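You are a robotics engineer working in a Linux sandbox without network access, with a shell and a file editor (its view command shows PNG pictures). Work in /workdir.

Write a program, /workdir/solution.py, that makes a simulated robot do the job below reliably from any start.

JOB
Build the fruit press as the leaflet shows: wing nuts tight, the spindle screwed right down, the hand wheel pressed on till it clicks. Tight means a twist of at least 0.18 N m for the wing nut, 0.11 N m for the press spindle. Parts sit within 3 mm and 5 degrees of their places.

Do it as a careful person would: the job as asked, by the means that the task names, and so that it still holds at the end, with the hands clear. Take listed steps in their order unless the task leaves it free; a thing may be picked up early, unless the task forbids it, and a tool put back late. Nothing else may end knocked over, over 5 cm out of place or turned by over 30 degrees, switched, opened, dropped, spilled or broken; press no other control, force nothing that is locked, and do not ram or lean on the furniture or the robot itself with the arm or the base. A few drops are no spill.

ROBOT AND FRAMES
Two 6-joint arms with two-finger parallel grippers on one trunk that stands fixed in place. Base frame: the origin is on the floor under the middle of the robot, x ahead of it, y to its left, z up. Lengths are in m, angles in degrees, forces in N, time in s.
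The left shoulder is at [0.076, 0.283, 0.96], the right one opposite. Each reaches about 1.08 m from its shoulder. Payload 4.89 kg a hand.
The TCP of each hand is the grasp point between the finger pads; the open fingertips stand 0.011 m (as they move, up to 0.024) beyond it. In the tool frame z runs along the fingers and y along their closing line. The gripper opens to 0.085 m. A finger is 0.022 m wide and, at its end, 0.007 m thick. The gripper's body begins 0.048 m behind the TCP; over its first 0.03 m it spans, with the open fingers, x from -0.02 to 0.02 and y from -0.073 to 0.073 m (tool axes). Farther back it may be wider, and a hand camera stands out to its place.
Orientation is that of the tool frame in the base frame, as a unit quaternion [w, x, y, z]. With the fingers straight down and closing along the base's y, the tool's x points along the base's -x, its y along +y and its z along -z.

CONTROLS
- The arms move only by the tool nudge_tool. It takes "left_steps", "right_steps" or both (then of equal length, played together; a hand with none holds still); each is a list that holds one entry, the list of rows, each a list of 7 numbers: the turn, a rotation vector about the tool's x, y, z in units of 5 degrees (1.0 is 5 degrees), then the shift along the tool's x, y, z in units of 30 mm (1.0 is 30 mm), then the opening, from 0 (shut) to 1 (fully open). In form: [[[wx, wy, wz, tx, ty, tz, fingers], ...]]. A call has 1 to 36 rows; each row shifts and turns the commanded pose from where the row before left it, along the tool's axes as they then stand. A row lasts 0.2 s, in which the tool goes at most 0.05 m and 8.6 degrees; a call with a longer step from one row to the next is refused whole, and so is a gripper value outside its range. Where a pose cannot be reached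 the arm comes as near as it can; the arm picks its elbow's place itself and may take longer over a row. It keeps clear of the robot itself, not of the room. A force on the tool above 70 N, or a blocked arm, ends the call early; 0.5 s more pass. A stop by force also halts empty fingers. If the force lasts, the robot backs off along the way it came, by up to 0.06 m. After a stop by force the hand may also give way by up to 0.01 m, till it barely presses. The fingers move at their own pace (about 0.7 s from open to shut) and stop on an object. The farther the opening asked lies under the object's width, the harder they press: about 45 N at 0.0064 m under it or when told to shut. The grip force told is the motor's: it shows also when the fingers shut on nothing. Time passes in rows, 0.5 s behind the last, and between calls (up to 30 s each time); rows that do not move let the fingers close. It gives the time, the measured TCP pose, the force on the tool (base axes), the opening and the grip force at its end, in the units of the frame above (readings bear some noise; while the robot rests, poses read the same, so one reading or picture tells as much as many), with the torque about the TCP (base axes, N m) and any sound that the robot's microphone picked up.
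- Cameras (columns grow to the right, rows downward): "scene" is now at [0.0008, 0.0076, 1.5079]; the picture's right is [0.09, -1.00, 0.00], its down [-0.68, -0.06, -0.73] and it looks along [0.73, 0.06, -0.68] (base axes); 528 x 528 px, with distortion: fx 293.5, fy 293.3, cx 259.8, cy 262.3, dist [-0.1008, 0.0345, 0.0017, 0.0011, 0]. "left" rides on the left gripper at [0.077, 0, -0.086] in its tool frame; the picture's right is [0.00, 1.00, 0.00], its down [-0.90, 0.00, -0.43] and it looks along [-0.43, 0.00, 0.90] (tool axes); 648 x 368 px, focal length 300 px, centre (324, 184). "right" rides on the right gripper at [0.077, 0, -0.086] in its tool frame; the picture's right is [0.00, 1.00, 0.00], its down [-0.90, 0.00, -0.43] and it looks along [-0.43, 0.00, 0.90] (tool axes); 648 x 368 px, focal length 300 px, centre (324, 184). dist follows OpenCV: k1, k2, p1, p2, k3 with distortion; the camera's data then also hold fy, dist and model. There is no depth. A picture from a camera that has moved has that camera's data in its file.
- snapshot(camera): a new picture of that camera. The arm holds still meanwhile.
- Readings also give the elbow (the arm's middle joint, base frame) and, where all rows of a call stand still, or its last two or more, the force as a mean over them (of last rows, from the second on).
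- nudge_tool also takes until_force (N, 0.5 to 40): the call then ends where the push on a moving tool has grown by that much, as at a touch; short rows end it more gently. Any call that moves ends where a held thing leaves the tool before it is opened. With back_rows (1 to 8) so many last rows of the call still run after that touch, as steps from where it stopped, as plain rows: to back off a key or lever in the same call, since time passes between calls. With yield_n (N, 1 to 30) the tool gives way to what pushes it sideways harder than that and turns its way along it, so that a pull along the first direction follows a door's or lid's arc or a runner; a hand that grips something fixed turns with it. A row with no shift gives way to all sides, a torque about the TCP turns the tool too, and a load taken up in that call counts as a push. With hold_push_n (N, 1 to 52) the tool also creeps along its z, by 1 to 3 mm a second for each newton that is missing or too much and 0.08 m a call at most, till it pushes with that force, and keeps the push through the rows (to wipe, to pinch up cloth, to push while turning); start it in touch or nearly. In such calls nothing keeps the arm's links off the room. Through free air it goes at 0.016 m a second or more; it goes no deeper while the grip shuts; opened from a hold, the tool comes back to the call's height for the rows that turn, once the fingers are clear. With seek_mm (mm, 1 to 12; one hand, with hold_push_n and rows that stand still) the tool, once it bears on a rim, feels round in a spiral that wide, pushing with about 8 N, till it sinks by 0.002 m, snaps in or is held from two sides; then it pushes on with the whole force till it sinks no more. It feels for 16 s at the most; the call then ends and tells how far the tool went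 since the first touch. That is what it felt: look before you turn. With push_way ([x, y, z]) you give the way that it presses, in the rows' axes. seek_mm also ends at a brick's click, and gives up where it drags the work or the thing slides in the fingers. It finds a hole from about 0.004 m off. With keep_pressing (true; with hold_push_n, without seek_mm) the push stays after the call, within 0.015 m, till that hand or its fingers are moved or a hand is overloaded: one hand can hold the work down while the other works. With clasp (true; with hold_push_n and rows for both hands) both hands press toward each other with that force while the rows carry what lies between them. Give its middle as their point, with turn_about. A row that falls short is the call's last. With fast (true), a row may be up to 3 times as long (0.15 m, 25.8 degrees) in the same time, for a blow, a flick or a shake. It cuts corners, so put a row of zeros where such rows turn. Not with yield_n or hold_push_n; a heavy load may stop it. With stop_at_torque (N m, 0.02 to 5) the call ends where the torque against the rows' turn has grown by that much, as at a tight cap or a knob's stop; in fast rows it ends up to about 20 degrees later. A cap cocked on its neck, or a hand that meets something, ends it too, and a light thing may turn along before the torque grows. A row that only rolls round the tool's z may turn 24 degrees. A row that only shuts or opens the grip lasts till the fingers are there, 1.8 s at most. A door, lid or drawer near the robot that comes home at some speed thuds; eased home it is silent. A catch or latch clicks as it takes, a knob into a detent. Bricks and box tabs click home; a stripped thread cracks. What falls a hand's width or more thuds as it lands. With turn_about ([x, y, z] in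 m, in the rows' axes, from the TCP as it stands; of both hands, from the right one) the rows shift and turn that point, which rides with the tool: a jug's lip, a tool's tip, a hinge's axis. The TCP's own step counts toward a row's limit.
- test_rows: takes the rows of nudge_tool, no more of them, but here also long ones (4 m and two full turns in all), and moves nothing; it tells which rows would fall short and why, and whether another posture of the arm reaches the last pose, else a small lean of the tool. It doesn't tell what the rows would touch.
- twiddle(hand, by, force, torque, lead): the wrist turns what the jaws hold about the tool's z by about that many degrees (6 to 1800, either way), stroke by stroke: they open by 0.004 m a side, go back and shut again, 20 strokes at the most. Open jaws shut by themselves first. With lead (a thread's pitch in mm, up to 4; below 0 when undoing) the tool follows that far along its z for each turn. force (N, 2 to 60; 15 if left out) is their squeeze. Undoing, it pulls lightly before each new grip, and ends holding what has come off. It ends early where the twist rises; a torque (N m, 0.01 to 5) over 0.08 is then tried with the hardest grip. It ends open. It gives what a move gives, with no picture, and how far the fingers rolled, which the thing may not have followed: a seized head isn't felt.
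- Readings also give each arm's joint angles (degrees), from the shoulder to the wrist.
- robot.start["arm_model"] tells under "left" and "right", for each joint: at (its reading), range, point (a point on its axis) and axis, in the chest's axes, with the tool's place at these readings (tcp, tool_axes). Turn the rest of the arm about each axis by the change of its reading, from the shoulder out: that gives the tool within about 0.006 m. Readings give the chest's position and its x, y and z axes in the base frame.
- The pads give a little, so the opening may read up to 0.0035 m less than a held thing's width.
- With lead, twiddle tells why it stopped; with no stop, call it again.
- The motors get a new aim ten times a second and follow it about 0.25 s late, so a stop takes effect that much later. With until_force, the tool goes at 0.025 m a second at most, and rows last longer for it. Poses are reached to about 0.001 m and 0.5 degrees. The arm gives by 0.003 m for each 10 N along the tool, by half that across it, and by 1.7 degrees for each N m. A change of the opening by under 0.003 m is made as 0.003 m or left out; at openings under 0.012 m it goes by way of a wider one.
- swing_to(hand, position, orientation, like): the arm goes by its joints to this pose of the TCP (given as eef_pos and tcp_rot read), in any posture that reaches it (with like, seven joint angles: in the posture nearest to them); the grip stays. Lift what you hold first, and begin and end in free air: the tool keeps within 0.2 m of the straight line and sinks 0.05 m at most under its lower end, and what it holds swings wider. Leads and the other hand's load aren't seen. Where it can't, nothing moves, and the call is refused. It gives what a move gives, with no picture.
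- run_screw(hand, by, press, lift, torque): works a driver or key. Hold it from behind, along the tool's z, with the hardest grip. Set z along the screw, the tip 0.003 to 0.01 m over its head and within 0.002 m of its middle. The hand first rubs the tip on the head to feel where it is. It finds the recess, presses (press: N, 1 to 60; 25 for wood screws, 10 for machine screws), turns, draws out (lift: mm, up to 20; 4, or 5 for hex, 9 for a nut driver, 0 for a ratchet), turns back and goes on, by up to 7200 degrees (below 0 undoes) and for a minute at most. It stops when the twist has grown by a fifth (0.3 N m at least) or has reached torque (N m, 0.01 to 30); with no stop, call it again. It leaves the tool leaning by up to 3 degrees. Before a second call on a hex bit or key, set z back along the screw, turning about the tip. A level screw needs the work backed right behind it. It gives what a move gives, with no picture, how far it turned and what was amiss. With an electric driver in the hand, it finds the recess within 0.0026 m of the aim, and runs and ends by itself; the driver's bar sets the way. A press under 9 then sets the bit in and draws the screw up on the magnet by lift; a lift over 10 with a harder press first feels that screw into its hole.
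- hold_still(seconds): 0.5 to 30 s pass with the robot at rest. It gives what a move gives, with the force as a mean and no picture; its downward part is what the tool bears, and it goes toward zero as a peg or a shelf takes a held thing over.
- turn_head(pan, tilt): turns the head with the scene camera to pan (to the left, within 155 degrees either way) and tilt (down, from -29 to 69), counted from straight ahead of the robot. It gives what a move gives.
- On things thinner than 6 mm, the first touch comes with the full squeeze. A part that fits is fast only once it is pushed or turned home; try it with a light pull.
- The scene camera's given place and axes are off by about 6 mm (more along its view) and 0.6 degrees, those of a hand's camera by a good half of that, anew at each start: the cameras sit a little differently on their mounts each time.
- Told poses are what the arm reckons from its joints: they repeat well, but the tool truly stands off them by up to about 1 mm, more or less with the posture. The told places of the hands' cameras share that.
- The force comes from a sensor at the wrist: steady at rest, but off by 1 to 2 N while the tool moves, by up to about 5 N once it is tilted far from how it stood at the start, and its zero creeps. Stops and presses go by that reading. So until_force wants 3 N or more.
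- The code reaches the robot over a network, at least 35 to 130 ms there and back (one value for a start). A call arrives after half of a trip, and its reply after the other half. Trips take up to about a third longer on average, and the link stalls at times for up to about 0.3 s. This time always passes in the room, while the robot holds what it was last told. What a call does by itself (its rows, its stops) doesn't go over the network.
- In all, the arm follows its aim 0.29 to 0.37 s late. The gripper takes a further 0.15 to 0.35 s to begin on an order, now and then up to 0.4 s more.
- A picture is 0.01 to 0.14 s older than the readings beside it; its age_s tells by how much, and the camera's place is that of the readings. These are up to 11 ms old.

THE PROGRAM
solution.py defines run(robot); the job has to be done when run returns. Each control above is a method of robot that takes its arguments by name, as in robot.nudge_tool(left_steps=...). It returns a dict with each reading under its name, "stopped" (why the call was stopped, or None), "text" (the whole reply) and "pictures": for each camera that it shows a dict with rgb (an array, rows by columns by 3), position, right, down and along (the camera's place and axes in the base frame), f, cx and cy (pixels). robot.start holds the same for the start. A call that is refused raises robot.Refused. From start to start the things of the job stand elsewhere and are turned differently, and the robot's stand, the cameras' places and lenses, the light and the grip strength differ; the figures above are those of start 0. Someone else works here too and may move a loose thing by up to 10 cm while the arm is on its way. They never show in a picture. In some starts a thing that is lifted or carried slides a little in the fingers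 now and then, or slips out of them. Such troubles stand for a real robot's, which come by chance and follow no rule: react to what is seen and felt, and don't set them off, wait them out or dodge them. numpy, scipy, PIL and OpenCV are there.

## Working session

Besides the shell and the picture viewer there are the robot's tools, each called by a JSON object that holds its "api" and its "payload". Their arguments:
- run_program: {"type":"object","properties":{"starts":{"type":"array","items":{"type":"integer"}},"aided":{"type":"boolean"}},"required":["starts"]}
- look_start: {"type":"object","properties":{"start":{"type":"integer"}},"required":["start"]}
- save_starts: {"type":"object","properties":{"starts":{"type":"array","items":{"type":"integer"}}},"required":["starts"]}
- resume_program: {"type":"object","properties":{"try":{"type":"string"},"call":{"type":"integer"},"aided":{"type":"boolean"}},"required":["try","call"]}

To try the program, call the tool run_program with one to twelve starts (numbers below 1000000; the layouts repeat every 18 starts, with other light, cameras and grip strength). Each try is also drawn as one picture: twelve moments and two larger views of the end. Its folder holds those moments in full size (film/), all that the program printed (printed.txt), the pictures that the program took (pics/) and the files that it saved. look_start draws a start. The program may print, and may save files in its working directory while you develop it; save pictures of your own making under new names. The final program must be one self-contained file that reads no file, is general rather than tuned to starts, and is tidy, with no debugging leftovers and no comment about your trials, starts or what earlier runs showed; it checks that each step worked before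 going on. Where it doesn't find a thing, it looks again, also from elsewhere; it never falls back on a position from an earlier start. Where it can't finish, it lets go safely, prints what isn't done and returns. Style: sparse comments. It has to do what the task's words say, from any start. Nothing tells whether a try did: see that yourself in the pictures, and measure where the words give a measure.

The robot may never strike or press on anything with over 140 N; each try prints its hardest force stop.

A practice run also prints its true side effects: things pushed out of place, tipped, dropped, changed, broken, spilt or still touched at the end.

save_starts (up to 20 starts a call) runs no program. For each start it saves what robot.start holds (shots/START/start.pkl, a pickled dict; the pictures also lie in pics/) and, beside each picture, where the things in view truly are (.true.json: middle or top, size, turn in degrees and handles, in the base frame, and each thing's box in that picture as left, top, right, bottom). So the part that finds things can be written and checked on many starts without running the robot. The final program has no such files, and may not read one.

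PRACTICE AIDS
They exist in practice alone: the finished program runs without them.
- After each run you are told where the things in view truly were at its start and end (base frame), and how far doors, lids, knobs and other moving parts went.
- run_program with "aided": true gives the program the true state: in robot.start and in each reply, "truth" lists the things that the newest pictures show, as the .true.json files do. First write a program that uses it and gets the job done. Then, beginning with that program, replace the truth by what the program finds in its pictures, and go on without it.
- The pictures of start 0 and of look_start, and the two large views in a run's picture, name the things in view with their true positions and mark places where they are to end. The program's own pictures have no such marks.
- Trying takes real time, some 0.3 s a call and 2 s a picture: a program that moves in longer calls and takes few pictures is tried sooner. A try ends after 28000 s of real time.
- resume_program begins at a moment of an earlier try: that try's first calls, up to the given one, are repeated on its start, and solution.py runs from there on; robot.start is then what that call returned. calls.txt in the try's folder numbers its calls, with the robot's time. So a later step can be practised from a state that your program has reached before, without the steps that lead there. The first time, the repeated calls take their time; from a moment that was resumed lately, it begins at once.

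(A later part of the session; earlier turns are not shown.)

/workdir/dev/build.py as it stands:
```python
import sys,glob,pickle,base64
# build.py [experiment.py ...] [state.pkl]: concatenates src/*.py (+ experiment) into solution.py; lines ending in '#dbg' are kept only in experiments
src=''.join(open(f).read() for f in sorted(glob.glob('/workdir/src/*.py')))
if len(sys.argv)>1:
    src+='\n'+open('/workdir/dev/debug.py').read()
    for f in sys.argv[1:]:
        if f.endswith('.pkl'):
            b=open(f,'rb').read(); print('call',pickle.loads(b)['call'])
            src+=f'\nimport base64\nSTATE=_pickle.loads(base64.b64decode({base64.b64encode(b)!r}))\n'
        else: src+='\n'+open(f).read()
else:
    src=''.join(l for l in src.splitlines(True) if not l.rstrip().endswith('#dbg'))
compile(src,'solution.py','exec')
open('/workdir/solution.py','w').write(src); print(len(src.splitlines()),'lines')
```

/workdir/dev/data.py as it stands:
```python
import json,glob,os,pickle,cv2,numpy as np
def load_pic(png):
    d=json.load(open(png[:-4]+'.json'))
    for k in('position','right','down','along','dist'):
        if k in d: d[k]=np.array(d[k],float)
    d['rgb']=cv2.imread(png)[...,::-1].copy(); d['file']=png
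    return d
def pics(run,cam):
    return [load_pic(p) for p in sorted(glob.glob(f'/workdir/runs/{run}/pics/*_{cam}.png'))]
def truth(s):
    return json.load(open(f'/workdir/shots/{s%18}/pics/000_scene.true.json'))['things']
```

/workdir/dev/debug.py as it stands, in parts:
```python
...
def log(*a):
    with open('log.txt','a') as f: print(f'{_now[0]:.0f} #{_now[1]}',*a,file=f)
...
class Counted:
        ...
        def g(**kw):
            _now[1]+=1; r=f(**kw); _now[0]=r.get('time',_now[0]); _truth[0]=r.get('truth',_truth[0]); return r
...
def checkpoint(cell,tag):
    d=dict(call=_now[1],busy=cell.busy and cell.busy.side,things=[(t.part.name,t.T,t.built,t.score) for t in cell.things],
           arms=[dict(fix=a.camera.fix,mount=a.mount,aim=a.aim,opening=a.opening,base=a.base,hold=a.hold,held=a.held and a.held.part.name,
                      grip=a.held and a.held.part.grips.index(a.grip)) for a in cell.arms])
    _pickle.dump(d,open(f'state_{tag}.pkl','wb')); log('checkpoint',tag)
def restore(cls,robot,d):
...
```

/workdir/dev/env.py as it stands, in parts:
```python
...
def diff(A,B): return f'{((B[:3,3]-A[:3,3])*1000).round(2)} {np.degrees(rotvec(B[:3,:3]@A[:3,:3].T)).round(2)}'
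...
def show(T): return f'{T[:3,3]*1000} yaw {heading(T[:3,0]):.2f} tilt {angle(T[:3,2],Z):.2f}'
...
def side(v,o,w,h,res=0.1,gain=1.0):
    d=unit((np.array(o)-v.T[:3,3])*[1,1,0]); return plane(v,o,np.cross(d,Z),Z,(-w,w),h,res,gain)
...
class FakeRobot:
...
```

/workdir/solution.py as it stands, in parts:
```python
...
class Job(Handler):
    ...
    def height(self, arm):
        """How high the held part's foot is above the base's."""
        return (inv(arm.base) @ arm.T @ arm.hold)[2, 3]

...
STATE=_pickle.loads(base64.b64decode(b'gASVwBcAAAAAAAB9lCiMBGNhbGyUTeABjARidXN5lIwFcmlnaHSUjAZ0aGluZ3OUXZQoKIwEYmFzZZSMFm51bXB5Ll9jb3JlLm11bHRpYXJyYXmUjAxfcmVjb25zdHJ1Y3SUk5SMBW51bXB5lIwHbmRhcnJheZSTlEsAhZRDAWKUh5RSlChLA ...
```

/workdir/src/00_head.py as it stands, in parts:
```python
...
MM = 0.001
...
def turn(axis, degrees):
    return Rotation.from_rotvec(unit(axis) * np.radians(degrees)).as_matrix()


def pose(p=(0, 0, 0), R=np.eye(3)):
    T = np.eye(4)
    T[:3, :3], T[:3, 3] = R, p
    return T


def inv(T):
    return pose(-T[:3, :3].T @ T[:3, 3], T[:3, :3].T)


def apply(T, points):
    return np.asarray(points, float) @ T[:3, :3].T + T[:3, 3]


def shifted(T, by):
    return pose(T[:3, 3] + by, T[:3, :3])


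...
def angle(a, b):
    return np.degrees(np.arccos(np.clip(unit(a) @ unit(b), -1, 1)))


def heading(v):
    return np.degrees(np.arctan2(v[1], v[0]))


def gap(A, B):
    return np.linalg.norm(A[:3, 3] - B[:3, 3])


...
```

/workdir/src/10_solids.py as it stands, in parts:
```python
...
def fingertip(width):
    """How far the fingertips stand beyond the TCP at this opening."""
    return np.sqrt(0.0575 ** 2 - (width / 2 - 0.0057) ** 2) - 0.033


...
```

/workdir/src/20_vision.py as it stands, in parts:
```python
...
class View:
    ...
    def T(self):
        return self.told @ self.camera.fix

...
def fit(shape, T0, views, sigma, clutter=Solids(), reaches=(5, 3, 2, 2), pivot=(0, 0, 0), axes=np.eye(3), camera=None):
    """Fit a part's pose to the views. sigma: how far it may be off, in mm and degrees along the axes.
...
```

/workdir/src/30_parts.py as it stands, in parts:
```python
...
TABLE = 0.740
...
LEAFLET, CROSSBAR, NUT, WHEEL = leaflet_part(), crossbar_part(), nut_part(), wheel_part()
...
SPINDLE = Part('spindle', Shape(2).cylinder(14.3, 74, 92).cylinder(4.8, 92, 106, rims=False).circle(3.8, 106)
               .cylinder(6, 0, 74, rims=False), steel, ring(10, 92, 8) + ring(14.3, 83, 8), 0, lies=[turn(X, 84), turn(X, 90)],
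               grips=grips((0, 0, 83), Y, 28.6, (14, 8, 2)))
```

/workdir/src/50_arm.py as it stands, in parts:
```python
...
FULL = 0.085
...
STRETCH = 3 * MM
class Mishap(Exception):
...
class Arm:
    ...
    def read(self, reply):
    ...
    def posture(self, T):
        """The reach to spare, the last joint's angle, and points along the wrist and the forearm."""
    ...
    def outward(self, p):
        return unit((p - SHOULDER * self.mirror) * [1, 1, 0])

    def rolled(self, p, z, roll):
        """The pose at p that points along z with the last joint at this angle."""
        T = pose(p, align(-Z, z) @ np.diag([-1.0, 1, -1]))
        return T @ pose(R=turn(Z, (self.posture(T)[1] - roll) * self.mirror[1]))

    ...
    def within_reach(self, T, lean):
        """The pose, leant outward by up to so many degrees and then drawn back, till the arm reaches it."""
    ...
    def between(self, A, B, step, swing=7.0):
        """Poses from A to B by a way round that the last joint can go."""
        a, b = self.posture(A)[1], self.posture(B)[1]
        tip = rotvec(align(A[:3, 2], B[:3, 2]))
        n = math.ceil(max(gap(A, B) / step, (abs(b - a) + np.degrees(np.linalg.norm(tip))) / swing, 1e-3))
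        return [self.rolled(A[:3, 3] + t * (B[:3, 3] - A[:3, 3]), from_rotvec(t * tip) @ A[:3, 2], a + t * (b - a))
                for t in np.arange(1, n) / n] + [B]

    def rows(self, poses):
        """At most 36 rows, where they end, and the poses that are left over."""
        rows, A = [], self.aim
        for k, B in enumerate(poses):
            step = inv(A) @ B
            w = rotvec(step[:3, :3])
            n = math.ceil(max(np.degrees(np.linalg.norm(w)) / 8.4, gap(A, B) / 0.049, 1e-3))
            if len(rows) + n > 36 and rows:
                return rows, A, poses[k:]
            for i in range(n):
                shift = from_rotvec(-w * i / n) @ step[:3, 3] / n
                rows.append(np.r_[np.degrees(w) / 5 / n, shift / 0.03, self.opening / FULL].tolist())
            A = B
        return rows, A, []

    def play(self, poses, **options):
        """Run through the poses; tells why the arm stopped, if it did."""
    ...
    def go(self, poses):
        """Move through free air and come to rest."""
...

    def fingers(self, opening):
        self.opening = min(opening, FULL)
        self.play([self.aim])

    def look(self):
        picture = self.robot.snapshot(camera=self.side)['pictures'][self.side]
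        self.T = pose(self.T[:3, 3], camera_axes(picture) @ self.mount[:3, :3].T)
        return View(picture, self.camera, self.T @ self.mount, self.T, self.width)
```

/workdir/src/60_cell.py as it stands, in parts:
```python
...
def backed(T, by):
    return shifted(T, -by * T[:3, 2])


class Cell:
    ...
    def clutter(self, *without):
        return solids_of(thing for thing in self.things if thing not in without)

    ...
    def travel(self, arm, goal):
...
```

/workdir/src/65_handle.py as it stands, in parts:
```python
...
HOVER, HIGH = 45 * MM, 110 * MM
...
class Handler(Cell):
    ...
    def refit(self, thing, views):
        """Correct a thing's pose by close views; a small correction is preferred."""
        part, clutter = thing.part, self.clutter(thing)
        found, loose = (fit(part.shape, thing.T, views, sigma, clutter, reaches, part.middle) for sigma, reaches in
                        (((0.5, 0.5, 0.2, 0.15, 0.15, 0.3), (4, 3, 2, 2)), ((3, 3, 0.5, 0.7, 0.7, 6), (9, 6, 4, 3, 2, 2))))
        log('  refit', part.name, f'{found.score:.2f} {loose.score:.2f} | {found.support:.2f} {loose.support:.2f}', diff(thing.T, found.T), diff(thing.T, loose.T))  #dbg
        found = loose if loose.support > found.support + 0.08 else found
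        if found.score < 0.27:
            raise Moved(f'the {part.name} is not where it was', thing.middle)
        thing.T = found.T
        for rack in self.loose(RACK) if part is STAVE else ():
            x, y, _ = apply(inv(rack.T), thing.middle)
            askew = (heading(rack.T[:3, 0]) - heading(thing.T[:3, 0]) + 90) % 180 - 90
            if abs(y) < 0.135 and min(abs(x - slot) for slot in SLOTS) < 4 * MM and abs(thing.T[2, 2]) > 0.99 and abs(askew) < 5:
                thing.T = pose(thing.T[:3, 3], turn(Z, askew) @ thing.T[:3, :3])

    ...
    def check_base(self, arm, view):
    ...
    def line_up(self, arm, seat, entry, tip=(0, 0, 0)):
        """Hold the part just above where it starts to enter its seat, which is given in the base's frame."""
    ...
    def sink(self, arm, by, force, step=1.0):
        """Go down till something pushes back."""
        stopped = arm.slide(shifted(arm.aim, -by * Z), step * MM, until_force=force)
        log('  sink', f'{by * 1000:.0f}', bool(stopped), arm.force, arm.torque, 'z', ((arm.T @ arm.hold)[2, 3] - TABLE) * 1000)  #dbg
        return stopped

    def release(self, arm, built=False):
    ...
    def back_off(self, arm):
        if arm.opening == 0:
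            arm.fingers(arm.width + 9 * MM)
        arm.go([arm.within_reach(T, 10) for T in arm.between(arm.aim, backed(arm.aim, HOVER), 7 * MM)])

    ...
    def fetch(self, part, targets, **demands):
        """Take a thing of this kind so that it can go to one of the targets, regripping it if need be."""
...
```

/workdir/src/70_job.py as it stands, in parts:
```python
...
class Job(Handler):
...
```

```bash
cd /workdir; cat runs/014_start12/log.txt | cut -c1-250 | grep -v trim
```

```text
1141 #481    resync right [-0.34 -0.03  8.83] [-0.27 -0.41  0.3 ] stopped in row 9 (right hand): the force on the tool changed by as much as  [ 1.7  0.  -0.1]
1141 #481   sink 16 True [ 1.7  0.  -0.1] [-0.04  0.23  0.01] z 182.81577500409475
1141 #481 ['stopped', 'text', 'time', 'left_eef_pos', 'left_tcp_rot', 'left_contact_force', 'left_wrist_torque', 'left_width', 'left_gripper_force', 'left_joint angles', 'left_elbow', 'right_eef_pos', 'right_tcp_rot', 'right_contact_force', 'right_wr
1142 #482 roll 60 z209.70 w18.0 j64.4 [ 1.4 -2.4  1.8] [-0.11  0.3   0.06]  []
1144 #484   nut [788.0 20.7 921.8] y138.1 t0.0 h181.77 0.58 no truth
1152 #486 closed [ 2.   0.5 -0.6] [-0.02  0.29  0.02] -115.905498017466
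1157 #487 roll 205 z210.40 w23.5 j89.0 [ 2.  -0.3 -1. ] [0.   0.35 0.04]  []
1159 #489   nut [787.6 21.2 921.4] y152.3 t0.0 h181.38 0.53 no truth
1167 #491 closed [ 1.5  1.1 -0.7] [-0.1   0.23  0.01] -130.12589015635407
1174 #492 roll 205 z210.60 w23.5 j74.5 [ 1.8 -1.  -0.7] [-0.1   0.29  0.05]  []
1176 #494   nut [788.0 20.5 920.2] y167.2 t0.0 h180.21 0.54 no truth
1184 #496 closed [ 1.   0.1 -0.4] [0.06 0.16 0.02] -145.0538219499758
1191 #497 roll 205 z210.40 w24.0 j59.7 [ 1.6 -0.6 -0.9] [-0.17  0.22  0.05]  []
1192 #499   nut [787.7 20.8 920.0] y0.2 t0.0 h179.97 0.59 no truth
1200 #501 closed [ 1.1  0.5 -0.7] [-0.01  0.15  0.01] -158.06808452971606
1207 #502 roll 205 z210.20 w24.0 j46.5 [ 2.1 -0.3 -1.4] [-0.02  0.26  0.04]  []
1208 #504   nut [787.9 20.8 919.9] y14.3 t0.0 h179.93 0.56 no truth
1217 #506 closed [ 1.1  0.6 -1.2] [-0.03  0.18  0.02] -172.1531681453699
1224 #507 roll 205 z210.10 w24.0 j32.5 [ 1.9  0.5 -0.9] [-0.06  0.25  0.04]  []
1225 #509   nut [788.2 20.6 918.8] y29.6 t0.0 h178.79 0.58 no truth
1231 #511 closed [ 1.6  0.6 -1. ] [-0.01  0.24  0.02] 172.51491643638562
1232 #512 roll 205 z208.60 w24.0 j175.5 [ 1.6  0.3 -1. ] [0.01 0.26 0.01]  []
1234 #513    resync right [-0.21 -0.88 -0.24] [   0.15    0.33 -158.15]  [ 1.7  0.7 -0.8]
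1234 #514   nut [788.4 21.2 919.1] y31.1 t0.0 h179.14 0.51 no truth
1236 #516 closed [ 1.1  1.1 -0.6] [-0.09  0.17  0.01] 171.03317007856438
1237 #517 roll 205 z209.10 w24.0 j175.3 [ 1.7  0.6 -0.9] [-0.01  0.26  0.01]  []
1239 #518    resync right [ 0.59 -0.18 -0.2 ] [  -0.03    0.49 -159.41]  [ 1.7  0.6 -0.9]
1239 #519   nut [788.4 21.3 919.3] y30.5 t0.0 h179.35 0.52 no truth
1242 #521 closed [ 1.6  0.1 -1. ] [0.04 0.25 0.01] 171.64228717542022
1243 #522 roll 205 z209.40 w24.0 j175.3 [ 1.7  0.5 -0.8] [-0.01  0.27  0.03]  []
1245 #523    resync right [ 0.59 -1.08  0.3 ] [  -0.01    0.16 -158.69]  [ 1.3  0.2 -0.4]
1245 #524   nut [788.4 21.1 919.7] y30.4 t0.0 h179.68 0.54 no truth
1247 #526 closed [ 1.3  0.6 -1. ] [-0.02  0.21  0.01] 171.72214471070714
1248 #527 roll 205 z209.80 w24.0 j175.4 [ 1.5  0.8 -0.5] [-0.05  0.21  0.01]  []
1250 #528    resync right [ 0.59 -0.78 -0.04] [  -0.01    0.16 -158.83]  [ 1.6  0.9 -0.6]
1250 #529   nut [788.5 21.3 919.5] y30.7 t0.0 h179.49 0.55 no truth
1253 #531 closed [ 1.8  0.2 -0.7] [0.04 0.27 0.  ] 171.28528820474477
1254 #532 roll 205 z209.80 w24.0 j175.2 [ 1.6  0.3 -0.5] [0.03 0.26 0.  ]  []
1255 #533    resync right [ 0.1 -0.8 -0.1] [  -0.08    0.31 -159.03]  [ 1.7  0.5 -0.7]
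1255 #534   nut [788.3 21.4 919.5] y30.8 t0.0 h179.49 0.54 no truth
1258 #536 closed [ 1.3  0.4 -1. ] [0.   0.21 0.02] 171.31490729696435
1259 #537 roll 205 z208.90 w24.0 j175.1 [ 1.3  0.8 -0.7] [-0.05  0.2  -0.01]  []
1260 #538    resync right [ 0.49 -0.48 -0.64] [  -0.01    0.16 -158.9 ]  [ 1.5  0.7 -0.7]
1260 #539   nut [788.4 21.4 919.5] y30.6 t0.0 h179.52 0.58 no truth
1263 #541 closed [ 1.3  0.4 -0.9] [0.   0.2  0.01] 171.50190380321916
1264 #542 roll 205 z210.00 w24.0 j175.1 [ 1.6  0.6 -1.2] [-0.01  0.25  0.03]  []
1266 #543    resync right [ 0.69 -0.78  0.32] [  -0.82    0.28 -158.71]  [ 1.   0.5 -0.9]
1266 #544   nut [788.5 21.2 919.7] y30.3 t0.0 h179.70 0.52 no truth
1268 #546 closed [ 1.5  0.5 -0.5] [0.   0.25 0.02] 171.81464108726308
1269 #547 roll 205 z210.20 w24.0 j175.3 [ 1.5  0.7 -0.8] [-0.04  0.23  0.03]  []
1271 #548    resync right [ 0.89 -0.88  0.24] [   0.48    0.18 -158.51]  [ 1.8  0.6 -0.8]
1271 #549   nut [788.4 21.4 919.7] y30.8 t0.0 h179.72 0.54 no truth
1274 #551 closed [ 1.2 -0.2 -1.2] [0.07 0.2  0.01] 171.3676741319058
1274 #552 roll 205 z209.70 w24.0 j175.3 [ 1.4  0.6 -0.4] [-0.04  0.23  0.01]  []
1276 #553    resync right [-0.31 -0.78 -0.07] [  -0.01    0.16 -159.07]  [ 1.4  0.6 -0.2]
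1276 #554   nut [788.4 21.5 919.7] y30.5 t0.0 h179.69 0.55 no truth
1279 #556 closed [ 1.6  0.  -0.9] [0.07 0.26 0.01] 171.60205766805743
1280 #557 roll 205 z209.90 w24.0 j175.2 [ 1.8  0.4 -0.8] [-0.01  0.27  0.02]  []
1281 #558    resync right [ 0.89 -0.78  0.06] [  -0.01    0.16 -158.62]  [ 1.9  0.5 -0.7]
1281 #559   nut [788.6 21.4 919.7] y30.5 t0.0 h179.68 0.55 no truth
1284 #561 closed [ 0.8  0.3 -0.3] [ 0.03  0.14 -0.01] 171.62995236383316
1285 #562 roll 205 z209.80 w24.0 j175.3 [ 1.4  0.2 -0.7] [0.02 0.22 0.01]  []
1286 #563    resync right [-0.61 -1.08 -0.04] [  -0.02    0.32 -158.7 ]  [ 1.5  0.3 -0.5]
1286 #564   nut [788.6 21.4 920.0] y30.7 t0.0 h179.97 0.52 no truth
1290 #566 closed [ 1.6  0.2 -0.5] [0.03 0.22 0.01] 171.4671482967945
1290 #567 roll 205 z209.70 w24.0 j175.1 [ 1.3  1.2 -0.7] [-0.11  0.22  0.01]  []
1292 #568    resync right [ 0.59 -0.98 -0.52] [  -0.02    0.32 -158.86]  [ 1.4  1.5 -1. ]
1292 #569   nut [788.5 21.4 919.8] y30.5 t0.0 h179.84 0.56 no truth
1295 #571 closed [ 1.9  0.6 -1. ] [-0.01  0.3   0.01] 171.60596900025453
1296 #572 roll 205 z210.90 w24.0 j175.3 [ 1.3  0.5 -0.9] [-0.01  0.2   0.  ]  []
1297 #573    resync right [ 0.49 -0.08  0.8 ] [  -0.01    0.16 -158.72]  [ 1.3  0.7 -0.9]
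1297 #574   nut [788.4 21.4 919.9] y30.6 t0.0 h179.92 0.54 no truth
1300 #576 closed [ 1.6  0.3 -1.1] [0.03 0.23 0.01] 171.5917653186585
1301 #577 roll 205 z209.80 w24.0 j175.3 [ 1.8  0.2 -0.7] [0.03 0.28 0.02]  []
1302 #578    resync right [ 0.99 -1.28 -0.27] [  -0.14   -0.49 -158.85]  [ 1.4  0.6 -0.7]
1302 #579   nut [788.4 21.2 919.5] y30.7 t0.0 h179.46 0.54 no truth
1305 #581 closed [ 1.2  0.2 -0.4] [0.04 0.16 0.02] 171.49493316911102
1306 #582 roll 205 z209.00 w24.0 j175.4 [ 1.4  0.6 -0.5] [-0.01  0.22  0.01]  []
1307 #583    resync right [-0.61 -0.98 -0.51] [  -0.19    0.48 -159.06]  [ 1.4  0.4 -0.7]
1307 #584   nut [788.5 21.5 919.9] y30.5 t0.0 h179.91 0.53 no truth
1310 #586 closed [ 1.3  0.7 -1. ] [-0.02  0.2  -0.01] 171.69096552412307
1311 #587 roll 205 z210.20 w24.0 j175.3 [ 1.7  0.7 -0.8] [-0.03  0.27  0.02]  []
1312 #588    resync right [ 0.39 -0.98  0.14] [  -0.18    0.31 -158.75]  [ 1.5  0.7 -0.8]
1312 #589   nut [788.4 21.2 919.9] y30.7 t0.0 h179.89 0.51 no truth
1315 #591 closed [ 1.4  0.  -0.8] [0.05 0.23 0.  ] 171.45924784835128
1316 #592 roll 205 z210.50 w24.0 j175.3 [ 1.3  0.7 -0.9] [-0.05  0.21  0.04]  []
1317 #593    resync right [ 0.19 -0.68  0.36] [  -0.19    0.48 -158.98]  [ 1.5  0.8 -1. ]
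1317 #594   nut [788.3 21.4 919.9] y30.5 t0.0 h179.89 0.56 no truth
1320 #596 closed [ 1.8  0.7 -1.1] [-0.04  0.28  0.  ] 171.66394330349462
1321 #597 roll 205 z209.80 w24.0 j175.3 [ 1.8  0.8 -1.2] [-0.06  0.28  0.01]  []
1322 #598    resync right [ 0.49 -0.58 -0.25] [   0.02   -0.32 -158.67]  [ 1.8  0.9 -1.3]
1322 #599   nut [788.4 21.4 919.5] y30.9 t0.0 h179.45 0.52 no truth
1325 #601 closed [ 1.7  0.7 -0.7] [-0.05  0.25  0.02] 171.2601902492034
1326 #602 roll 205 z210.00 w24.0 j175.2 [ 1.8  0.4 -0.9] [0.01 0.29 0.01]  []
1328 #603    resync right [ 0.49 -0.68  0.49] [  -0.02    0.48 -159.07]  [ 1.6  0.7 -0.8]
1328 #603 checkpoint seated
1328 #604   nut [788.3 21.3 919.6] y30.4 t0.0 h179.60 0.51 no truth
1329 #605 roll 3 z210.00 w56.0 j175.2 [ 2.   0.6 -0.8] [-0.03  0.31  0.  ]  []
1330 #606 roll 3 z209.20 w56.0 j175.1 [ 1.2  0.5 -0.2] [-0.02  0.2   0.  ]  []
1331 #607 roll 3 z209.20 w56.0 j175.4 [ 1.2  1.2 -0.2] [-0.11  0.2   0.03]  []
1332 #608 roll 3 z209.40 w56.0 j175.3 [ 1.4  0.8 -0.5] [-0.05  0.23  0.01]  []
1332 #609 roll 3 z209.30 w56.0 j175.2 [ 1.7  0.7 -0.9] [-0.05  0.28  0.  ]  []
1334 #610 roll 3 z209.40 w56.0 j175.4 [ 1.2  1.  -1. ] [-0.08  0.19  0.02]  []
1334 #611 roll 3 z209.60 w56.0 j175.4 [ 1.5  0.9 -1.2] [-0.06  0.25  0.03]  []
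1335 #612 roll 3 z209.60 w56.0 j175.1 [ 1.6  0.4 -0.5] [0.01 0.25 0.02]  []
1336 #613 roll 3 z209.70 w56.0 j175.1 [ 1.6  0.8 -0.9] [-0.05  0.26  0.02]  []
1337 #614 roll 3 z209.70 w56.0 j175.5 [ 2.2  0.6 -0.4] [-0.03  0.35  0.01]  []
1338 #615 roll 3 z209.40 w56.0 j175.3 [ 2.   0.9 -0.8] [-0.05  0.32  0.02]  []
1339 #616 roll 3 z209.70 w56.0 j175.2 [ 2.1  0.4 -0.3] [0.01 0.32 0.03]  []
1340 #617 roll 3 z209.70 w56.0 j175.6 [ 2.   0.9 -1. ] [-0.07  0.29  0.02]  []
1341 #618 roll 3 z209.40 w56.0 j175.4 [ 1.9  0.9 -0.4] [-0.08  0.29  0.03]  []
1342 #619 roll 3 z209.40 w56.0 j175.3 [ 1.6  0.9 -0.9] [-0.07  0.26  0.03]  []
1343 #620 roll 3 z209.70 w56.0 j175.2 [ 2.1  0.6 -0.4] [-0.04  0.31  0.02]  []
1344 #621 roll 3 z208.80 w56.0 j175.4 [ 2.3  0.7 -0.6] [-0.04  0.33  0.03]  []
1344 #622 roll 3 z209.30 w56.0 j175.4 [ 2.2  1.  -0.7] [-0.06  0.34  0.03]  []
1345 #623 roll 3 z209.70 w56.0 j175.2 [ 2.3  1.  -0.1] [-0.04  0.37  0.03]  []
1346 #624 roll 3 z209.50 w56.0 j175.2 [ 2.2  1.1 -0.2] [-0.08  0.33  0.03]  []
1347 #625 roll 3 z209.60 w56.0 j175.5 [ 1.9  0.8 -0.6] [-0.05  0.3   0.02]  []
1348 #626 roll 3 z209.80 w56.0 j175.4 [ 2.1  1.4 -0.5] [-0.13  0.32  0.02]  []
1349 #627 roll 3 z209.90 w56.5 j175.2 [ 0.2  3.1 -0.6] [-0.07  0.35  0.08]  []
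1350 #628 roll 3 z209.30 w56.5 j175.4 [ 1.5  4.5 -1.6] [-0.07  0.3   0.04]  []
1351 #629 roll 3 z209.20 w56.5 j175.2 [-0.6  5.9 -1.2] [-0.04  0.26  0.06]  []
1352 #630 roll 3 z209.10 w56.8 j175.2 [-1.1  8.2 -1.3] [-0.01  0.26  0.06]  []
1353 #631 roll 3 z209.20 w56.8 j175.4 [-0.3  9.9 -1.4] [0.05 0.34 0.03]  []
1354 #632 roll 3 z209.10 w56.8 j175.4 [ 0.1 12.2 -1.5] [ 0.1   0.31 -0.02]  []
1355 #633 roll 3 z208.90 w57.3 j175.5 [-2.9 13.8 -2.8] [0.07 0.27 0.01]  []
1356 #634 roll 3 z208.90 w57.3 j175.4 [-2.1 16.4 -3.1] [ 0.03  0.27 -0.02]  []
1356 #635    resync right [  9.3 -26.5  -1.2] [ 6.09 -2.11 86.06]  [-2.  16.4 -3.3]
1356 #636   nut [788.4 21.0 920.1] y24.4 t0.0 h180.06 0.52 no truth
1356 #636 cpu 3.284124039
```

```bash
cd /workdir; cat > tmp/x5.py <<'E'
def roll(a,deg,per=15,**o):
    n=math.ceil(abs(deg)/per)
    r=a.read(a.robot.nudge_tool(**{a.side+'_steps':[[[0,0,deg/5/n,0,0,0,a.opening/FULL]]*n]},**o))
    a.aim=a.T if r['stopped'] or 'hold_push_n' in o else a.aim@pose(R=turn(Z,deg))
    snd=[l for l in r['text'].split('\n') if not l.startswith(('left','right','chest','head','time','stopped'))]
    if deg>0: log('roll',deg,f"z{(a.T[2,3]-TABLE)*1000:.2f} w{a.width*1000:.1f} j{r[a.side+'_joint angles'][-1]}",a.force,a.torque,(r['stopped'] or '')[:120],snd)
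    return r
@guarded
def run(robot):
    c=restore(Job,robot,STATE); a=c.right
    c.sink(a,0.016,3); log(list(a.reply)[15:])
    roll(a,60,hold_push_n=3,stop_at_torque=0.2)
    nut=a.held; nut.T=a.T@a.hold; a.held=None
    a.fingers(0.056)
    p=apply(a.base,[0,-0.108,0]); z0=a.T[2,3]
    def see():
        v=a.look(); best=max((fit(NUT.shape,pose([*p[:2],nut.T[2,3]],turn(Z,k)),[v],(.7,.7,2,.1,.1,8),c.clutter(),(5,3,2,2)) for k in range(0,180,15)),key=lambda f:f.score)
        nut.T=best.T; log('  nut',show(best.T),f'h{(best.T[2,3]-TABLE)*1000:.2f} {best.score:.2f}')
    see(); roll(a,-180,23)
    for k in range(16):
        a.go([pose(np.r_[p[:2],max(nut.T[2,3]-0.000625*k,TABLE+.175)+0.006+fingertip(0.024)],a.aim[:3,:3])])
        a.fingers(0.024); t0=a.torque[2]
        r=roll(a,219,8 if k>8 else 20,stop_at_torque=0.08)
        if r['stopped']: break
        a.fingers(0.056); roll(a,-219,23)
    nut.T[2,3]=TABLE+.175; nut.built=True; c.things.append(nut)
    checkpoint(c,'seated'); see()
    for k in range(40):
        roll(a,3)
        if abs(a.torque[2]-t0)>1.0 or a.posture(a.T)[1]>165: break
    a.fingers(0.056); see()
E
python dev/build.py tmp/x5.py runs/013_start12/state_nut.pkl
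```

```text
call 480
1557 lines
```

{"api": "resume_program", "payload": {"try": "013_start12", "call": 480, "aided": true}}

```text
start 12: the program ran to its end; ended at 1298 s after 83 calls; force stops 0; side effects: none; picture: runs/015_start12/film.png
truly, at the start (base frame, m): press base middle [0.771, 0.128, 0.834], turned -87.0 degrees; oak stave middle [0.695, 0.531, 0.797], turned -90.0 degrees; oak stave middle [0.695, 0.478, 0.797], turned -90.0 degrees; oak stave middle [0.801, 0.584, 0.787], turned 20.0 degrees; oak stave middle [0.971, 0.328, 0.787], turned -133.0 degrees; oak stave middle [0.637, 0.316, 0.787], turned 139.0 degrees; oak stave middle [0.745, 0.622, 0.787], turned 157.0 degrees; oak stave middle [0.73, 0.58, 0.787], turned 72.0 degrees; oak stave middle [0.76, 0.425, 0.797], turned -90.0 degrees; oak stave middle [0.627, 0.176, 0.787], turned 111.0 degrees; oak stave middle [0.955, 0.196, 0.787], turned 101.0 degrees; pulp strainer middle [0.682, -0.134, 0.785], turned -90.0 degrees; top hoop middle [0.858, 0.47, 0.76], turned -90.0 degrees; pressing plate middle [0.645, -0.32, 0.787], turned -50.0 degrees; crossbar middle [0.867, -0.204, 0.776], turned -90.0 degrees; spacer tube middle [0.825, 0.335, 0.802], turned -90.0 degrees
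truly, at the end (base frame, m): press base middle [0.771, 0.128, 0.834], turned -88.0 degrees; oak stave middle [0.767, 0.069, 0.825], turned 164.0 degrees; oak stave middle [0.832, 0.167, 0.825], turned 129.0 degrees; oak stave middle [0.8, 0.188, 0.826], turned -16.0 degrees; oak stave middle [0.721, 0.126, 0.825], turned 92.0 degrees; oak stave middle [0.845, 0.132, 0.825], turned 92.0 degrees; oak stave middle [0.762, 0.187, 0.825], turned -159.0 degrees; oak stave middle [0.735, 0.091, 0.826], turned -52.0 degrees; oak stave middle [0.805, 0.071, 0.825], turned -160.0 degrees; oak stave middle [0.835, 0.094, 0.825], turned -124.0 degrees; oak stave middle [0.732, 0.163, 0.825], turned -124.0 degrees; pulp strainer middle [0.784, 0.128, 0.813], turned -87.0 degrees; top hoop middle [0.784, 0.129, 0.869], turned -125.0 degrees; pressing plate middle [0.782, 0.128, 0.851], turned -18.0 degrees; crossbar middle [0.784, 0.129, 0.911], turned -88.0 degrees; spacer tube middle [0.789, 0.021, 0.844], turned -111.0 degrees
```

```bash
cd /workdir; cat runs/015_start12/log.txt | cut -c1-220 | grep -v trim
```

```text
1141 #481    resync right [-0.34 -0.03  8.83] [-0.27 -0.41  0.3 ] stopped in row 9 (right hand): the force on the tool changed by as much as  [ 1.7  0.  -0.1]
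1141 #481   sink 16 True [ 1.7  0.  -0.1] [-0.04  0.23  0.01] z 182.81577500409475
1141 #481 ['right_width', 'right_gripper_force', 'right_joint angles', 'right_elbow', "right joints allow a turn about the tool's z of", 'chest position', 'chest axes', 'head pan, tilt', 'stopped in row 9 (right hand)', 
1142 #482 roll 60 z209.70 w18.0 j64.4 [ 1.4 -2.4  1.8] [-0.11  0.3   0.06]  []
1144 #484   nut [788.0 20.7 921.8] y138.1 t0.0 h181.77 0.58
1154 #488 roll 219 z210.60 w23.5 j103.7 [ 1.4 -0.7 -1.5] [-0.02  0.31  0.06]  []
1164 #493 roll 219 z211.20 w24.0 j103.6 [ 2.   0.4 -0.9] [0.07 0.28 0.05]  []
1174 #498 roll 219 z210.50 w24.0 j103.5 [ 2.2  0.1 -0.5] [0.04 0.29 0.04]  []
1185 #503 roll 219 z210.20 w24.0 j103.5 [ 1.7  0.4 -0.3] [-0.01  0.19  0.03]  []
1196 #508 roll 219 z209.30 w24.0 j103.4 [ 1.3  0.8 -0.6] [-0.06  0.19  0.05]  []
1207 #513 roll 219 z209.00 w24.5 j103.5 [ 1.9  0.3 -1.3] [0.03 0.27 0.05]  []
1218 #518 roll 219 z208.40 w24.5 j103.3 [ 1.6  0.5 -0.5] [0.   0.25 0.04]  []
1229 #523 roll 219 z207.70 w24.5 j103.7 [ 1.7  1.  -0.9] [0.02 0.24 0.05]  []
1240 #528 roll 219 z206.80 w24.5 j103.4 [ 0.8 -0.3 -0.6] [0.02 0.28 0.05]  []
1253 #533 roll 219 z205.80 w24.5 j103.4 [ 0.6 -0.2 -1.1] [0.04 0.24 0.03]  []
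1268 #538 roll 219 z205.40 w24.8 j103.3 [ 2.1 -0.4 -1. ] [0.01 0.3  0.05]  []
1280 #543 roll 219 z204.90 w23.5 j46.0 [ 1.2  0.3 -0.7] [0.01 0.17 0.  ] stopped in row 22 (right hand): the torque grew by the amount asked; the commanded pose is now the measured one []
1280 #543 checkpoint seated
1280 #544   nut [787.7 20.8 915.1] y13.0 t0.0 h175.06 0.43
1281 #545 roll 3 z205.00 w24.0 j49.3 [ 1.4  0.  -0.6] [0.05 0.21 0.06]  []
1282 #546 roll 3 z205.00 w24.5 j52.1 [ 0.8  0.  -0.1] [0.04 0.12 0.15]  []
1283 #547 roll 3 z205.00 w24.5 j54.8 [ 1.2  0.5 -0.3] [-0.04  0.19  0.18]  []
1284 #548 roll 3 z205.00 w24.8 j57.7 [ 1.4  0.4 -0.7] [-0.06  0.21  0.24]  []
1285 #549 roll 3 z205.00 w24.8 j60.5 [ 2.2  0.1 -0.8] [0.01 0.3  0.29]  []
1286 #550 roll 3 z204.90 w25.3 j63.7 [ 1.2  0.3 -0.5] [-0.04  0.16  0.36]  []
1287 #551 roll 3 z204.90 w25.3 j66.3 [ 0.9 -0.4 -0.8] [0.   0.21 0.41]  []
1288 #552 roll 3 z204.90 w25.3 j69.3 [ 1.5  0.2 -0.7] [-0.03  0.25  0.46]  []
1289 #553 roll 3 z204.90 w25.5 j72.3 [ 1.6 -0.5 -0.5] [0.02 0.2  0.53]  []
1290 #554 roll 3 z204.90 w25.5 j75.2 [ 1.6 -0.1  0. ] [0.07 0.27 0.62]  []
1291 #555 roll 3 z204.90 w25.5 j78.0 [ 1.3  0.4 -0.8] [-0.05  0.24  0.62]  []
1292 #556 roll 3 z204.90 w25.5 j81.0 [-0.1 -1.2 -0.5] [0.11 0.02 0.71]  []
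1293 #557 roll 3 z204.80 w25.5 j83.7 [ 1.6 -0.8 -0.9] [0.04 0.14 0.76]  []
1294 #558 roll 3 z204.80 w25.5 j86.4 [ 0.9 -0.3 -0.6] [-0.07  0.04  0.81]  []
1295 #559 roll 3 z204.80 w26.0 j89.6 [ 1.8 -2.8 -0.7] [0.03 0.3  0.94]  []
1296 #560 roll 3 z204.80 w26.0 j92.2 [ 2.  -3.2 -0.8] [0.1  0.41 0.99]  []
1297 #561 roll 3 z204.80 w26.0 j95.2 [ 1.6 -3.4 -1.2] [0.11 0.3  1.07]  []
1298 #563   nut [787.5 21.0 914.0] y150.1 t0.0 h174.04 0.52
1298 #563 cpu 0.54864966
```

```bash
cd /workdir; cat > tmp/r1.py <<'E'
exec(open('/workdir/dev/env.py').read())
c=Job(FakeRobot(0))
for s in range(18):
    b=[t for t in truth(s) if t['name']=='press base'][0]; R=turn(Z,b['yaw']+90)
    B=pose(np.r_[b['centre'][:2],.74]+R@[.0125,0,0],R); out=f'{s:2d} [{B[0,3]:.3f} {B[1,3]:.3f}] y{b["yaw"]+90:5.1f}'
    for nm,p in (('rodR',[0,-.108,.222]),('rodL',[0,.108,.222]),('spin',[0,0,.29]),('spin0',[0,0,.235])):
        out+='  '+nm
        for a in c.arms:
            T=a.rolled(apply(B,p),-Z,0); W=a.within_reach(T,60)
            out+=f' {a.side[0]}{angle(W[:3,2],-Z):4.1f}'
    print(out)
E
python tmp/r1.py
```

```text
 0 [0.848 0.062] y -1.0  rodR l 6.4 r 0.0  rodL l 0.0 r22.9  spin l 0.9 r13.8  spin0 l 0.0 r 9.5
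 1 [0.772 0.220] y  0.0  rodR l 0.0 r 0.6  rodL l 0.0 r35.3  spin l 0.0 r21.3  spin0 l 0.0 r17.2
 2 [0.837 0.160] y  2.0  rodR l 0.0 r 6.1  rodL l 0.0 r36.1  spin l 0.0 r24.2  spin0 l 0.0 r20.1
 3 [0.789 0.106] y -3.0  rodR l 0.0 r 0.0  rodL l 0.0 r19.4  spin l 0.0 r 8.3  spin0 l 0.0 r 3.9
 4 [0.762 0.202] y -3.0  rodR l 0.0 r 0.0  rodL l 0.0 r30.5  spin l 0.0 r17.0  spin0 l 0.0 r12.8
 5 [0.825 0.076] y  0.0  rodR l 0.4 r 0.0  rodL l 0.0 r20.1  spin l 0.0 r11.0  spin0 l 0.0 r 6.6
 6 [0.840 0.112] y  1.0  rodR l 0.0 r 0.8  rodL l 0.0 r27.9  spin l 0.0 r18.4  spin0 l 0.0 r14.2
 7 [0.816 0.122] y  0.0  rodR l 0.0 r 0.0  rodL l 0.0 r25.3  spin l 0.0 r15.1  spin0 l 0.0 r10.8
 8 [0.823 0.170] y  0.0  rodR l 0.0 r 3.6  rodL l 0.0 r35.5  spin l 0.0 r22.8  spin0 l 0.0 r18.7
 9 [0.841 0.114] y -2.0  rodR l 0.0 r 0.0  rodL l 0.0 r29.6  spin l 0.0 r18.8  spin0 l 0.0 r14.6
10 [0.836 0.181] y -2.0  rodR l 0.0 r 6.9  rodL l 0.0 r42.6  spin l 0.0 r26.7  spin0 l 0.0 r22.7
11 [0.772 0.120] y  0.0  rodR l 0.0 r 0.0  rodL l 0.0 r17.6  spin l 0.0 r 7.1  spin0 l 0.0 r 2.7
12 [0.783 0.129] y  3.0  rodR l 0.0 r 0.0  rodL l 0.0 r19.8  spin l 0.0 r10.2  spin0 l 0.0 r 5.9
13 [0.833 0.087] y  5.0  rodR l 2.7 r 0.0  rodL l 0.0 r21.6  spin l 0.0 r14.0  spin0 l 0.0 r 9.7
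14 [0.823 0.170] y  0.0  rodR l 0.0 r 3.6  rodL l 0.0 r35.5  spin l 0.0 r22.8  spin0 l 0.0 r18.7
15 [0.820 0.117] y 13.0  rodR l 0.0 r 2.0  rodL l 0.0 r20.7  spin l 0.0 r15.3  spin0 l 0.0 r11.0
16 [0.786 0.177] y  0.0  rodR l 0.0 r 0.0  rodL l 0.0 r29.1  spin l 0.0 r17.4  spin0 l 0.0 r13.2
17 [0.771 0.062] y -3.0  rodR l 0.0 r 0.0  rodL l 0.0 r 9.7  spin l 0.0 r 0.0  spin0 l 0.0 r 0.0
```

```bash
cd /workdir; python - <<'E'
import re
p='src/50_arm.py'; s=open(p).read()
s=s.replace("""            n = math.ceil(max(np.degrees(np.linalg.norm(w)) / 8.4, gap(A, B) / 0.049, 1e-3))
""","""            only_rolls = np.hypot(*w[:2]) + gap(A, B) < 1e-9
            n = math.ceil(max(np.degrees(np.linalg.norm(w)) / (23 if only_rolls else 8.4), gap(A, B) / 0.049, 1e-3))
""")
s=s.replace("""    def fingers(self, opening):""","""    def wound(self, T):
        \"\"\"The last joint's angle, counted the way a screw is tightened.\"\"\"
        return -self.posture(T)[1] * self.mirror[1]

    def roll(self, by, step, **options):
        n = math.ceil(abs(by) / step + 1e-6)
        return self.play([self.aim @ pose(R=turn(Z, by * k / n)) for k in range(1, n + 1)], **options)

    def fingers(self, opening):""")
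open(p,'w').write(s)
E
cat > src/70_job.py <<'E'


# ---------------------------------------------------------------- the job

FLOOR, MOUTH = 38.5 * MM, 58.3 * MM
POCKETS = [pose(R=turn(Z, 36 * k)) @ pose([0.062, 0, FLOOR]) for k in range(10)]
BAR_TOP, ROD_TOP = 175 * MM, 187 * MM
NUT_TORQUE = 0.34


class Job(Handler):
    def seat_of(self, plan):
        return inv(self.base.T) @ plan.target

    def height(self, arm):
        """How high the held part's foot is above the base's."""
        return (inv(arm.base) @ arm.T @ arm.hold)[2, 3]

    def upright(self, arm, tip, width, wound):
        """The most upright pose with the fingertips' middle at a point."""
        for lean in range(30):
            z = turn(np.cross(arm.outward(tip), Z), lean) @ -Z
            T = arm.rolled(tip - z * fingertip(width), z, -wound * arm.mirror[1])
            if arm.posture(T)[0] > STRETCH + 2 * MM:
                break
        return T

    def start_thread(self, arm):
        """Give the held part a first turn under a light push."""
        foot = (arm.T @ arm.hold)[:3, 3]
        turned = [pose(foot - 1.5 * MM * Z, turn(Z, -a)) @ shifted(arm.aim, -foot) for a in range(0, 61, 5)]
        arm.play(list(itertools.takewhile(arm.reaches, turned)), stop_at_torque=0.2)
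        log('  started', arm.force, arm.torque, self.height(arm))  #dbg

    def sight_nut(self, arm, nut, rod):
        view = arm.look()
        self.check_base(arm, view)
        p = np.r_[apply(arm.base, rod)[:2], nut.T[2, 3]]
        fits = [fit(NUT.shape, pose(p, turn(Z, heading(nut.T[:3, 0]) + a)), [view], (0.7, 0.7, 2, 0.1, 0.1, 8), self.clutter(nut))
                for a in range(0, 180, 15)]
        found = max(fits, key=lambda f: f.score + 0.05 * (f is fits[0]))
        log('  nut', show(found.T), f'{found.score:.2f}', fits.index(found), diff(pose(p), pose(found.T[:3, 3])))  #dbg
        nut.T = found.T
        return found.score > 0.3

    def run_nut(self, nut, rod):
        """Drive the nut by its wings with half open fingers till it is tight."""
        fork, clear, slack, end = 24 * MM, 56 * MM, 39, 115
        tip = rod + (BAR_TOP + 9 * MM) * Z
        arm = min(self.arms, key=lambda arm: self.upright(arm, apply(arm.base, tip), fork, 0)[2, 2] + 0.004 * (arm is not self.busy))
        arm.opening = clear
        self.travel(arm, arm.within_reach(backed(self.upright(arm, apply(arm.base, tip), fork, -60), HOVER), 10))
        for stroke in range(24):
            if not self.sight_nut(arm, nut, rod):
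                raise Mishap('the wing nut is not on its rod')
            T = self.upright(arm, apply(arm.base, tip), fork, 0)
            start = (heading(T[:3, 0]) - heading(nut.T[:3, 0]) + 160) % 180 - 160
            arm.roll(start - arm.wound(arm.aim), 22)
            arm.go(arm.between(arm.aim, T @ pose(R=turn(Z, start)), 5 * MM))
            arm.fingers(fork)
            rest = arm.torque[2]
            stopped = arm.roll(end - start, 12, stop_at_torque=0.1)
            while (stopped or arm.torque[2] - rest > 0.1) and arm.torque[2] - rest < NUT_TORQUE and arm.wound(arm.aim) < end + 40:
                arm.roll(4, 2)
            twisted = arm.torque[2] - rest
            log('  stroke', f'{start:.0f} {arm.wound(arm.aim):.0f} {twisted:.2f}', bool(stopped), arm.force)  #dbg
            nut.T = pose(nut.T[:3, 3], turn(Z, heading(arm.aim[:3, 0]) + slack))
            arm.fingers(clear)
            if twisted >= NUT_TORQUE:
                self.sight_nut(arm, nut, rod)
                break
        self.back_off(arm)
E
cat > tmp/x6.py <<'E'
def txt(r): return [l[:400] for l in r['text'].split('\n') if not l.startswith(('left','right','chest','head','time'))]
@guarded
def run(robot):
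    c=restore(Job,robot,STATE); a=c.right
    a.roll(17,2); log(a.torque); a.fingers(.056); c.back_off(a)
    G=[g for g in NUT.grips if g.width>0.01 and g.width<0.02]
    rod=np.array([0,0.108,0])
    plan=c.fetch(NUT,[c.base.T@pose(rod+BAR_TOP*Z,turn(Z,a)) for a in range(0,180,15)],entry=0.012,grips=G); a=plan.arm
    c.line_up(a,c.seat_of(plan),0.012); c.sink(a,0.016,3); c.start_thread(a); nut=c.release(a,True)
    c.run_nut(nut,rod); checkpoint(c,'nuts')
    plan=c.fetch(SPINDLE,[c.base.T@pose([0,0,0.18])],entry=0.005); a=plan.arm
    c.line_up(a,c.seat_of(plan),0.005); checkpoint(c,'spin0'); c.sink(a,0.02,4); a.look(); c.start_thread(a); s=c.release(a,True); a.look(); checkpoint(c,'spin1')
E
python dev/build.py tmp/x6.py runs/015_start12/state_seated.pkl
```

```text
call 543
1604 lines
```

{"api": "resume_program", "payload": {"try": "015_start12", "call": 543, "aided": true}}

```text
start 12: the program ran to its end; ended at 1492 s after 92 calls; force stops 0; side effects: none; picture: runs/016_start12/film.png
truly, at the start (base frame, m): press base middle [0.771, 0.128, 0.834], turned -87.0 degrees; oak stave middle [0.695, 0.531, 0.797], turned -90.0 degrees; oak stave middle [0.695, 0.478, 0.797], turned -90.0 degrees; oak stave middle [0.801, 0.584, 0.787], turned 20.0 degrees; oak stave middle [0.971, 0.328, 0.787], turned -133.0 degrees; oak stave middle [0.637, 0.316, 0.787], turned 139.0 degrees; oak stave middle [0.745, 0.622, 0.787], turned 157.0 degrees; oak stave middle [0.73, 0.58, 0.787], turned 72.0 degrees; oak stave middle [0.76, 0.425, 0.797], turned -90.0 degrees; oak stave middle [0.627, 0.176, 0.787], turned 111.0 degrees; oak stave middle [0.955, 0.196, 0.787], turned 101.0 degrees; pulp strainer middle [0.682, -0.134, 0.785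], turned -90.0 degrees; top hoop middle [0.858, 0.47, 0.76], turned -90.0 degrees; pressing plate middle [0.645, -0.32, 0.787], turned -50.0 degrees; crossbar middle [0.867, -0.204, 0.776], turned -90.0 degrees; spacer tube middle [0.825, 0.335, 0.802], turned -90.0 degrees
truly, at the end (base frame, m): press base middle [0.771, 0.128, 0.834], turned -87.0 degrees; oak stave middle [0.767, 0.069, 0.825], turned 164.0 degrees; oak stave middle [0.832, 0.168, 0.825], turned 129.0 degrees; oak stave middle [0.8, 0.188, 0.826], turned -15.0 degrees; oak stave middle [0.721, 0.126, 0.825], turned 93.0 degrees; oak stave middle [0.845, 0.132, 0.825], turned 92.0 degrees; oak stave middle [0.735, 0.091, 0.826], turned -51.0 degrees; oak stave middle [0.835, 0.094, 0.825], turned -124.0 degrees; oak stave middle [0.732, 0.163, 0.825], turned -123.0 degrees; pulp strainer middle [0.784, 0.128, 0.813], turned -87.0 degrees; top hoop middle [0.784, 0.129, 0.869], turned -125.0 degrees; pressing plate middle [0.781, 0.128, 0.851], turned -18.0 degrees; crossbar middle [0.784, 0.129, 0.911], turned -87.0 degrees; spacer tube middle [0.789, 0.021, 0.844], turned -111.0 degrees; spacer tube middle [0.779, 0.237, 0.844], turned -94.0 degrees; wing nut middle [0.779, 0.236, 0.927], turned -77.0 degrees
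EXC Mishap('the wing nut is not on its rod')
```

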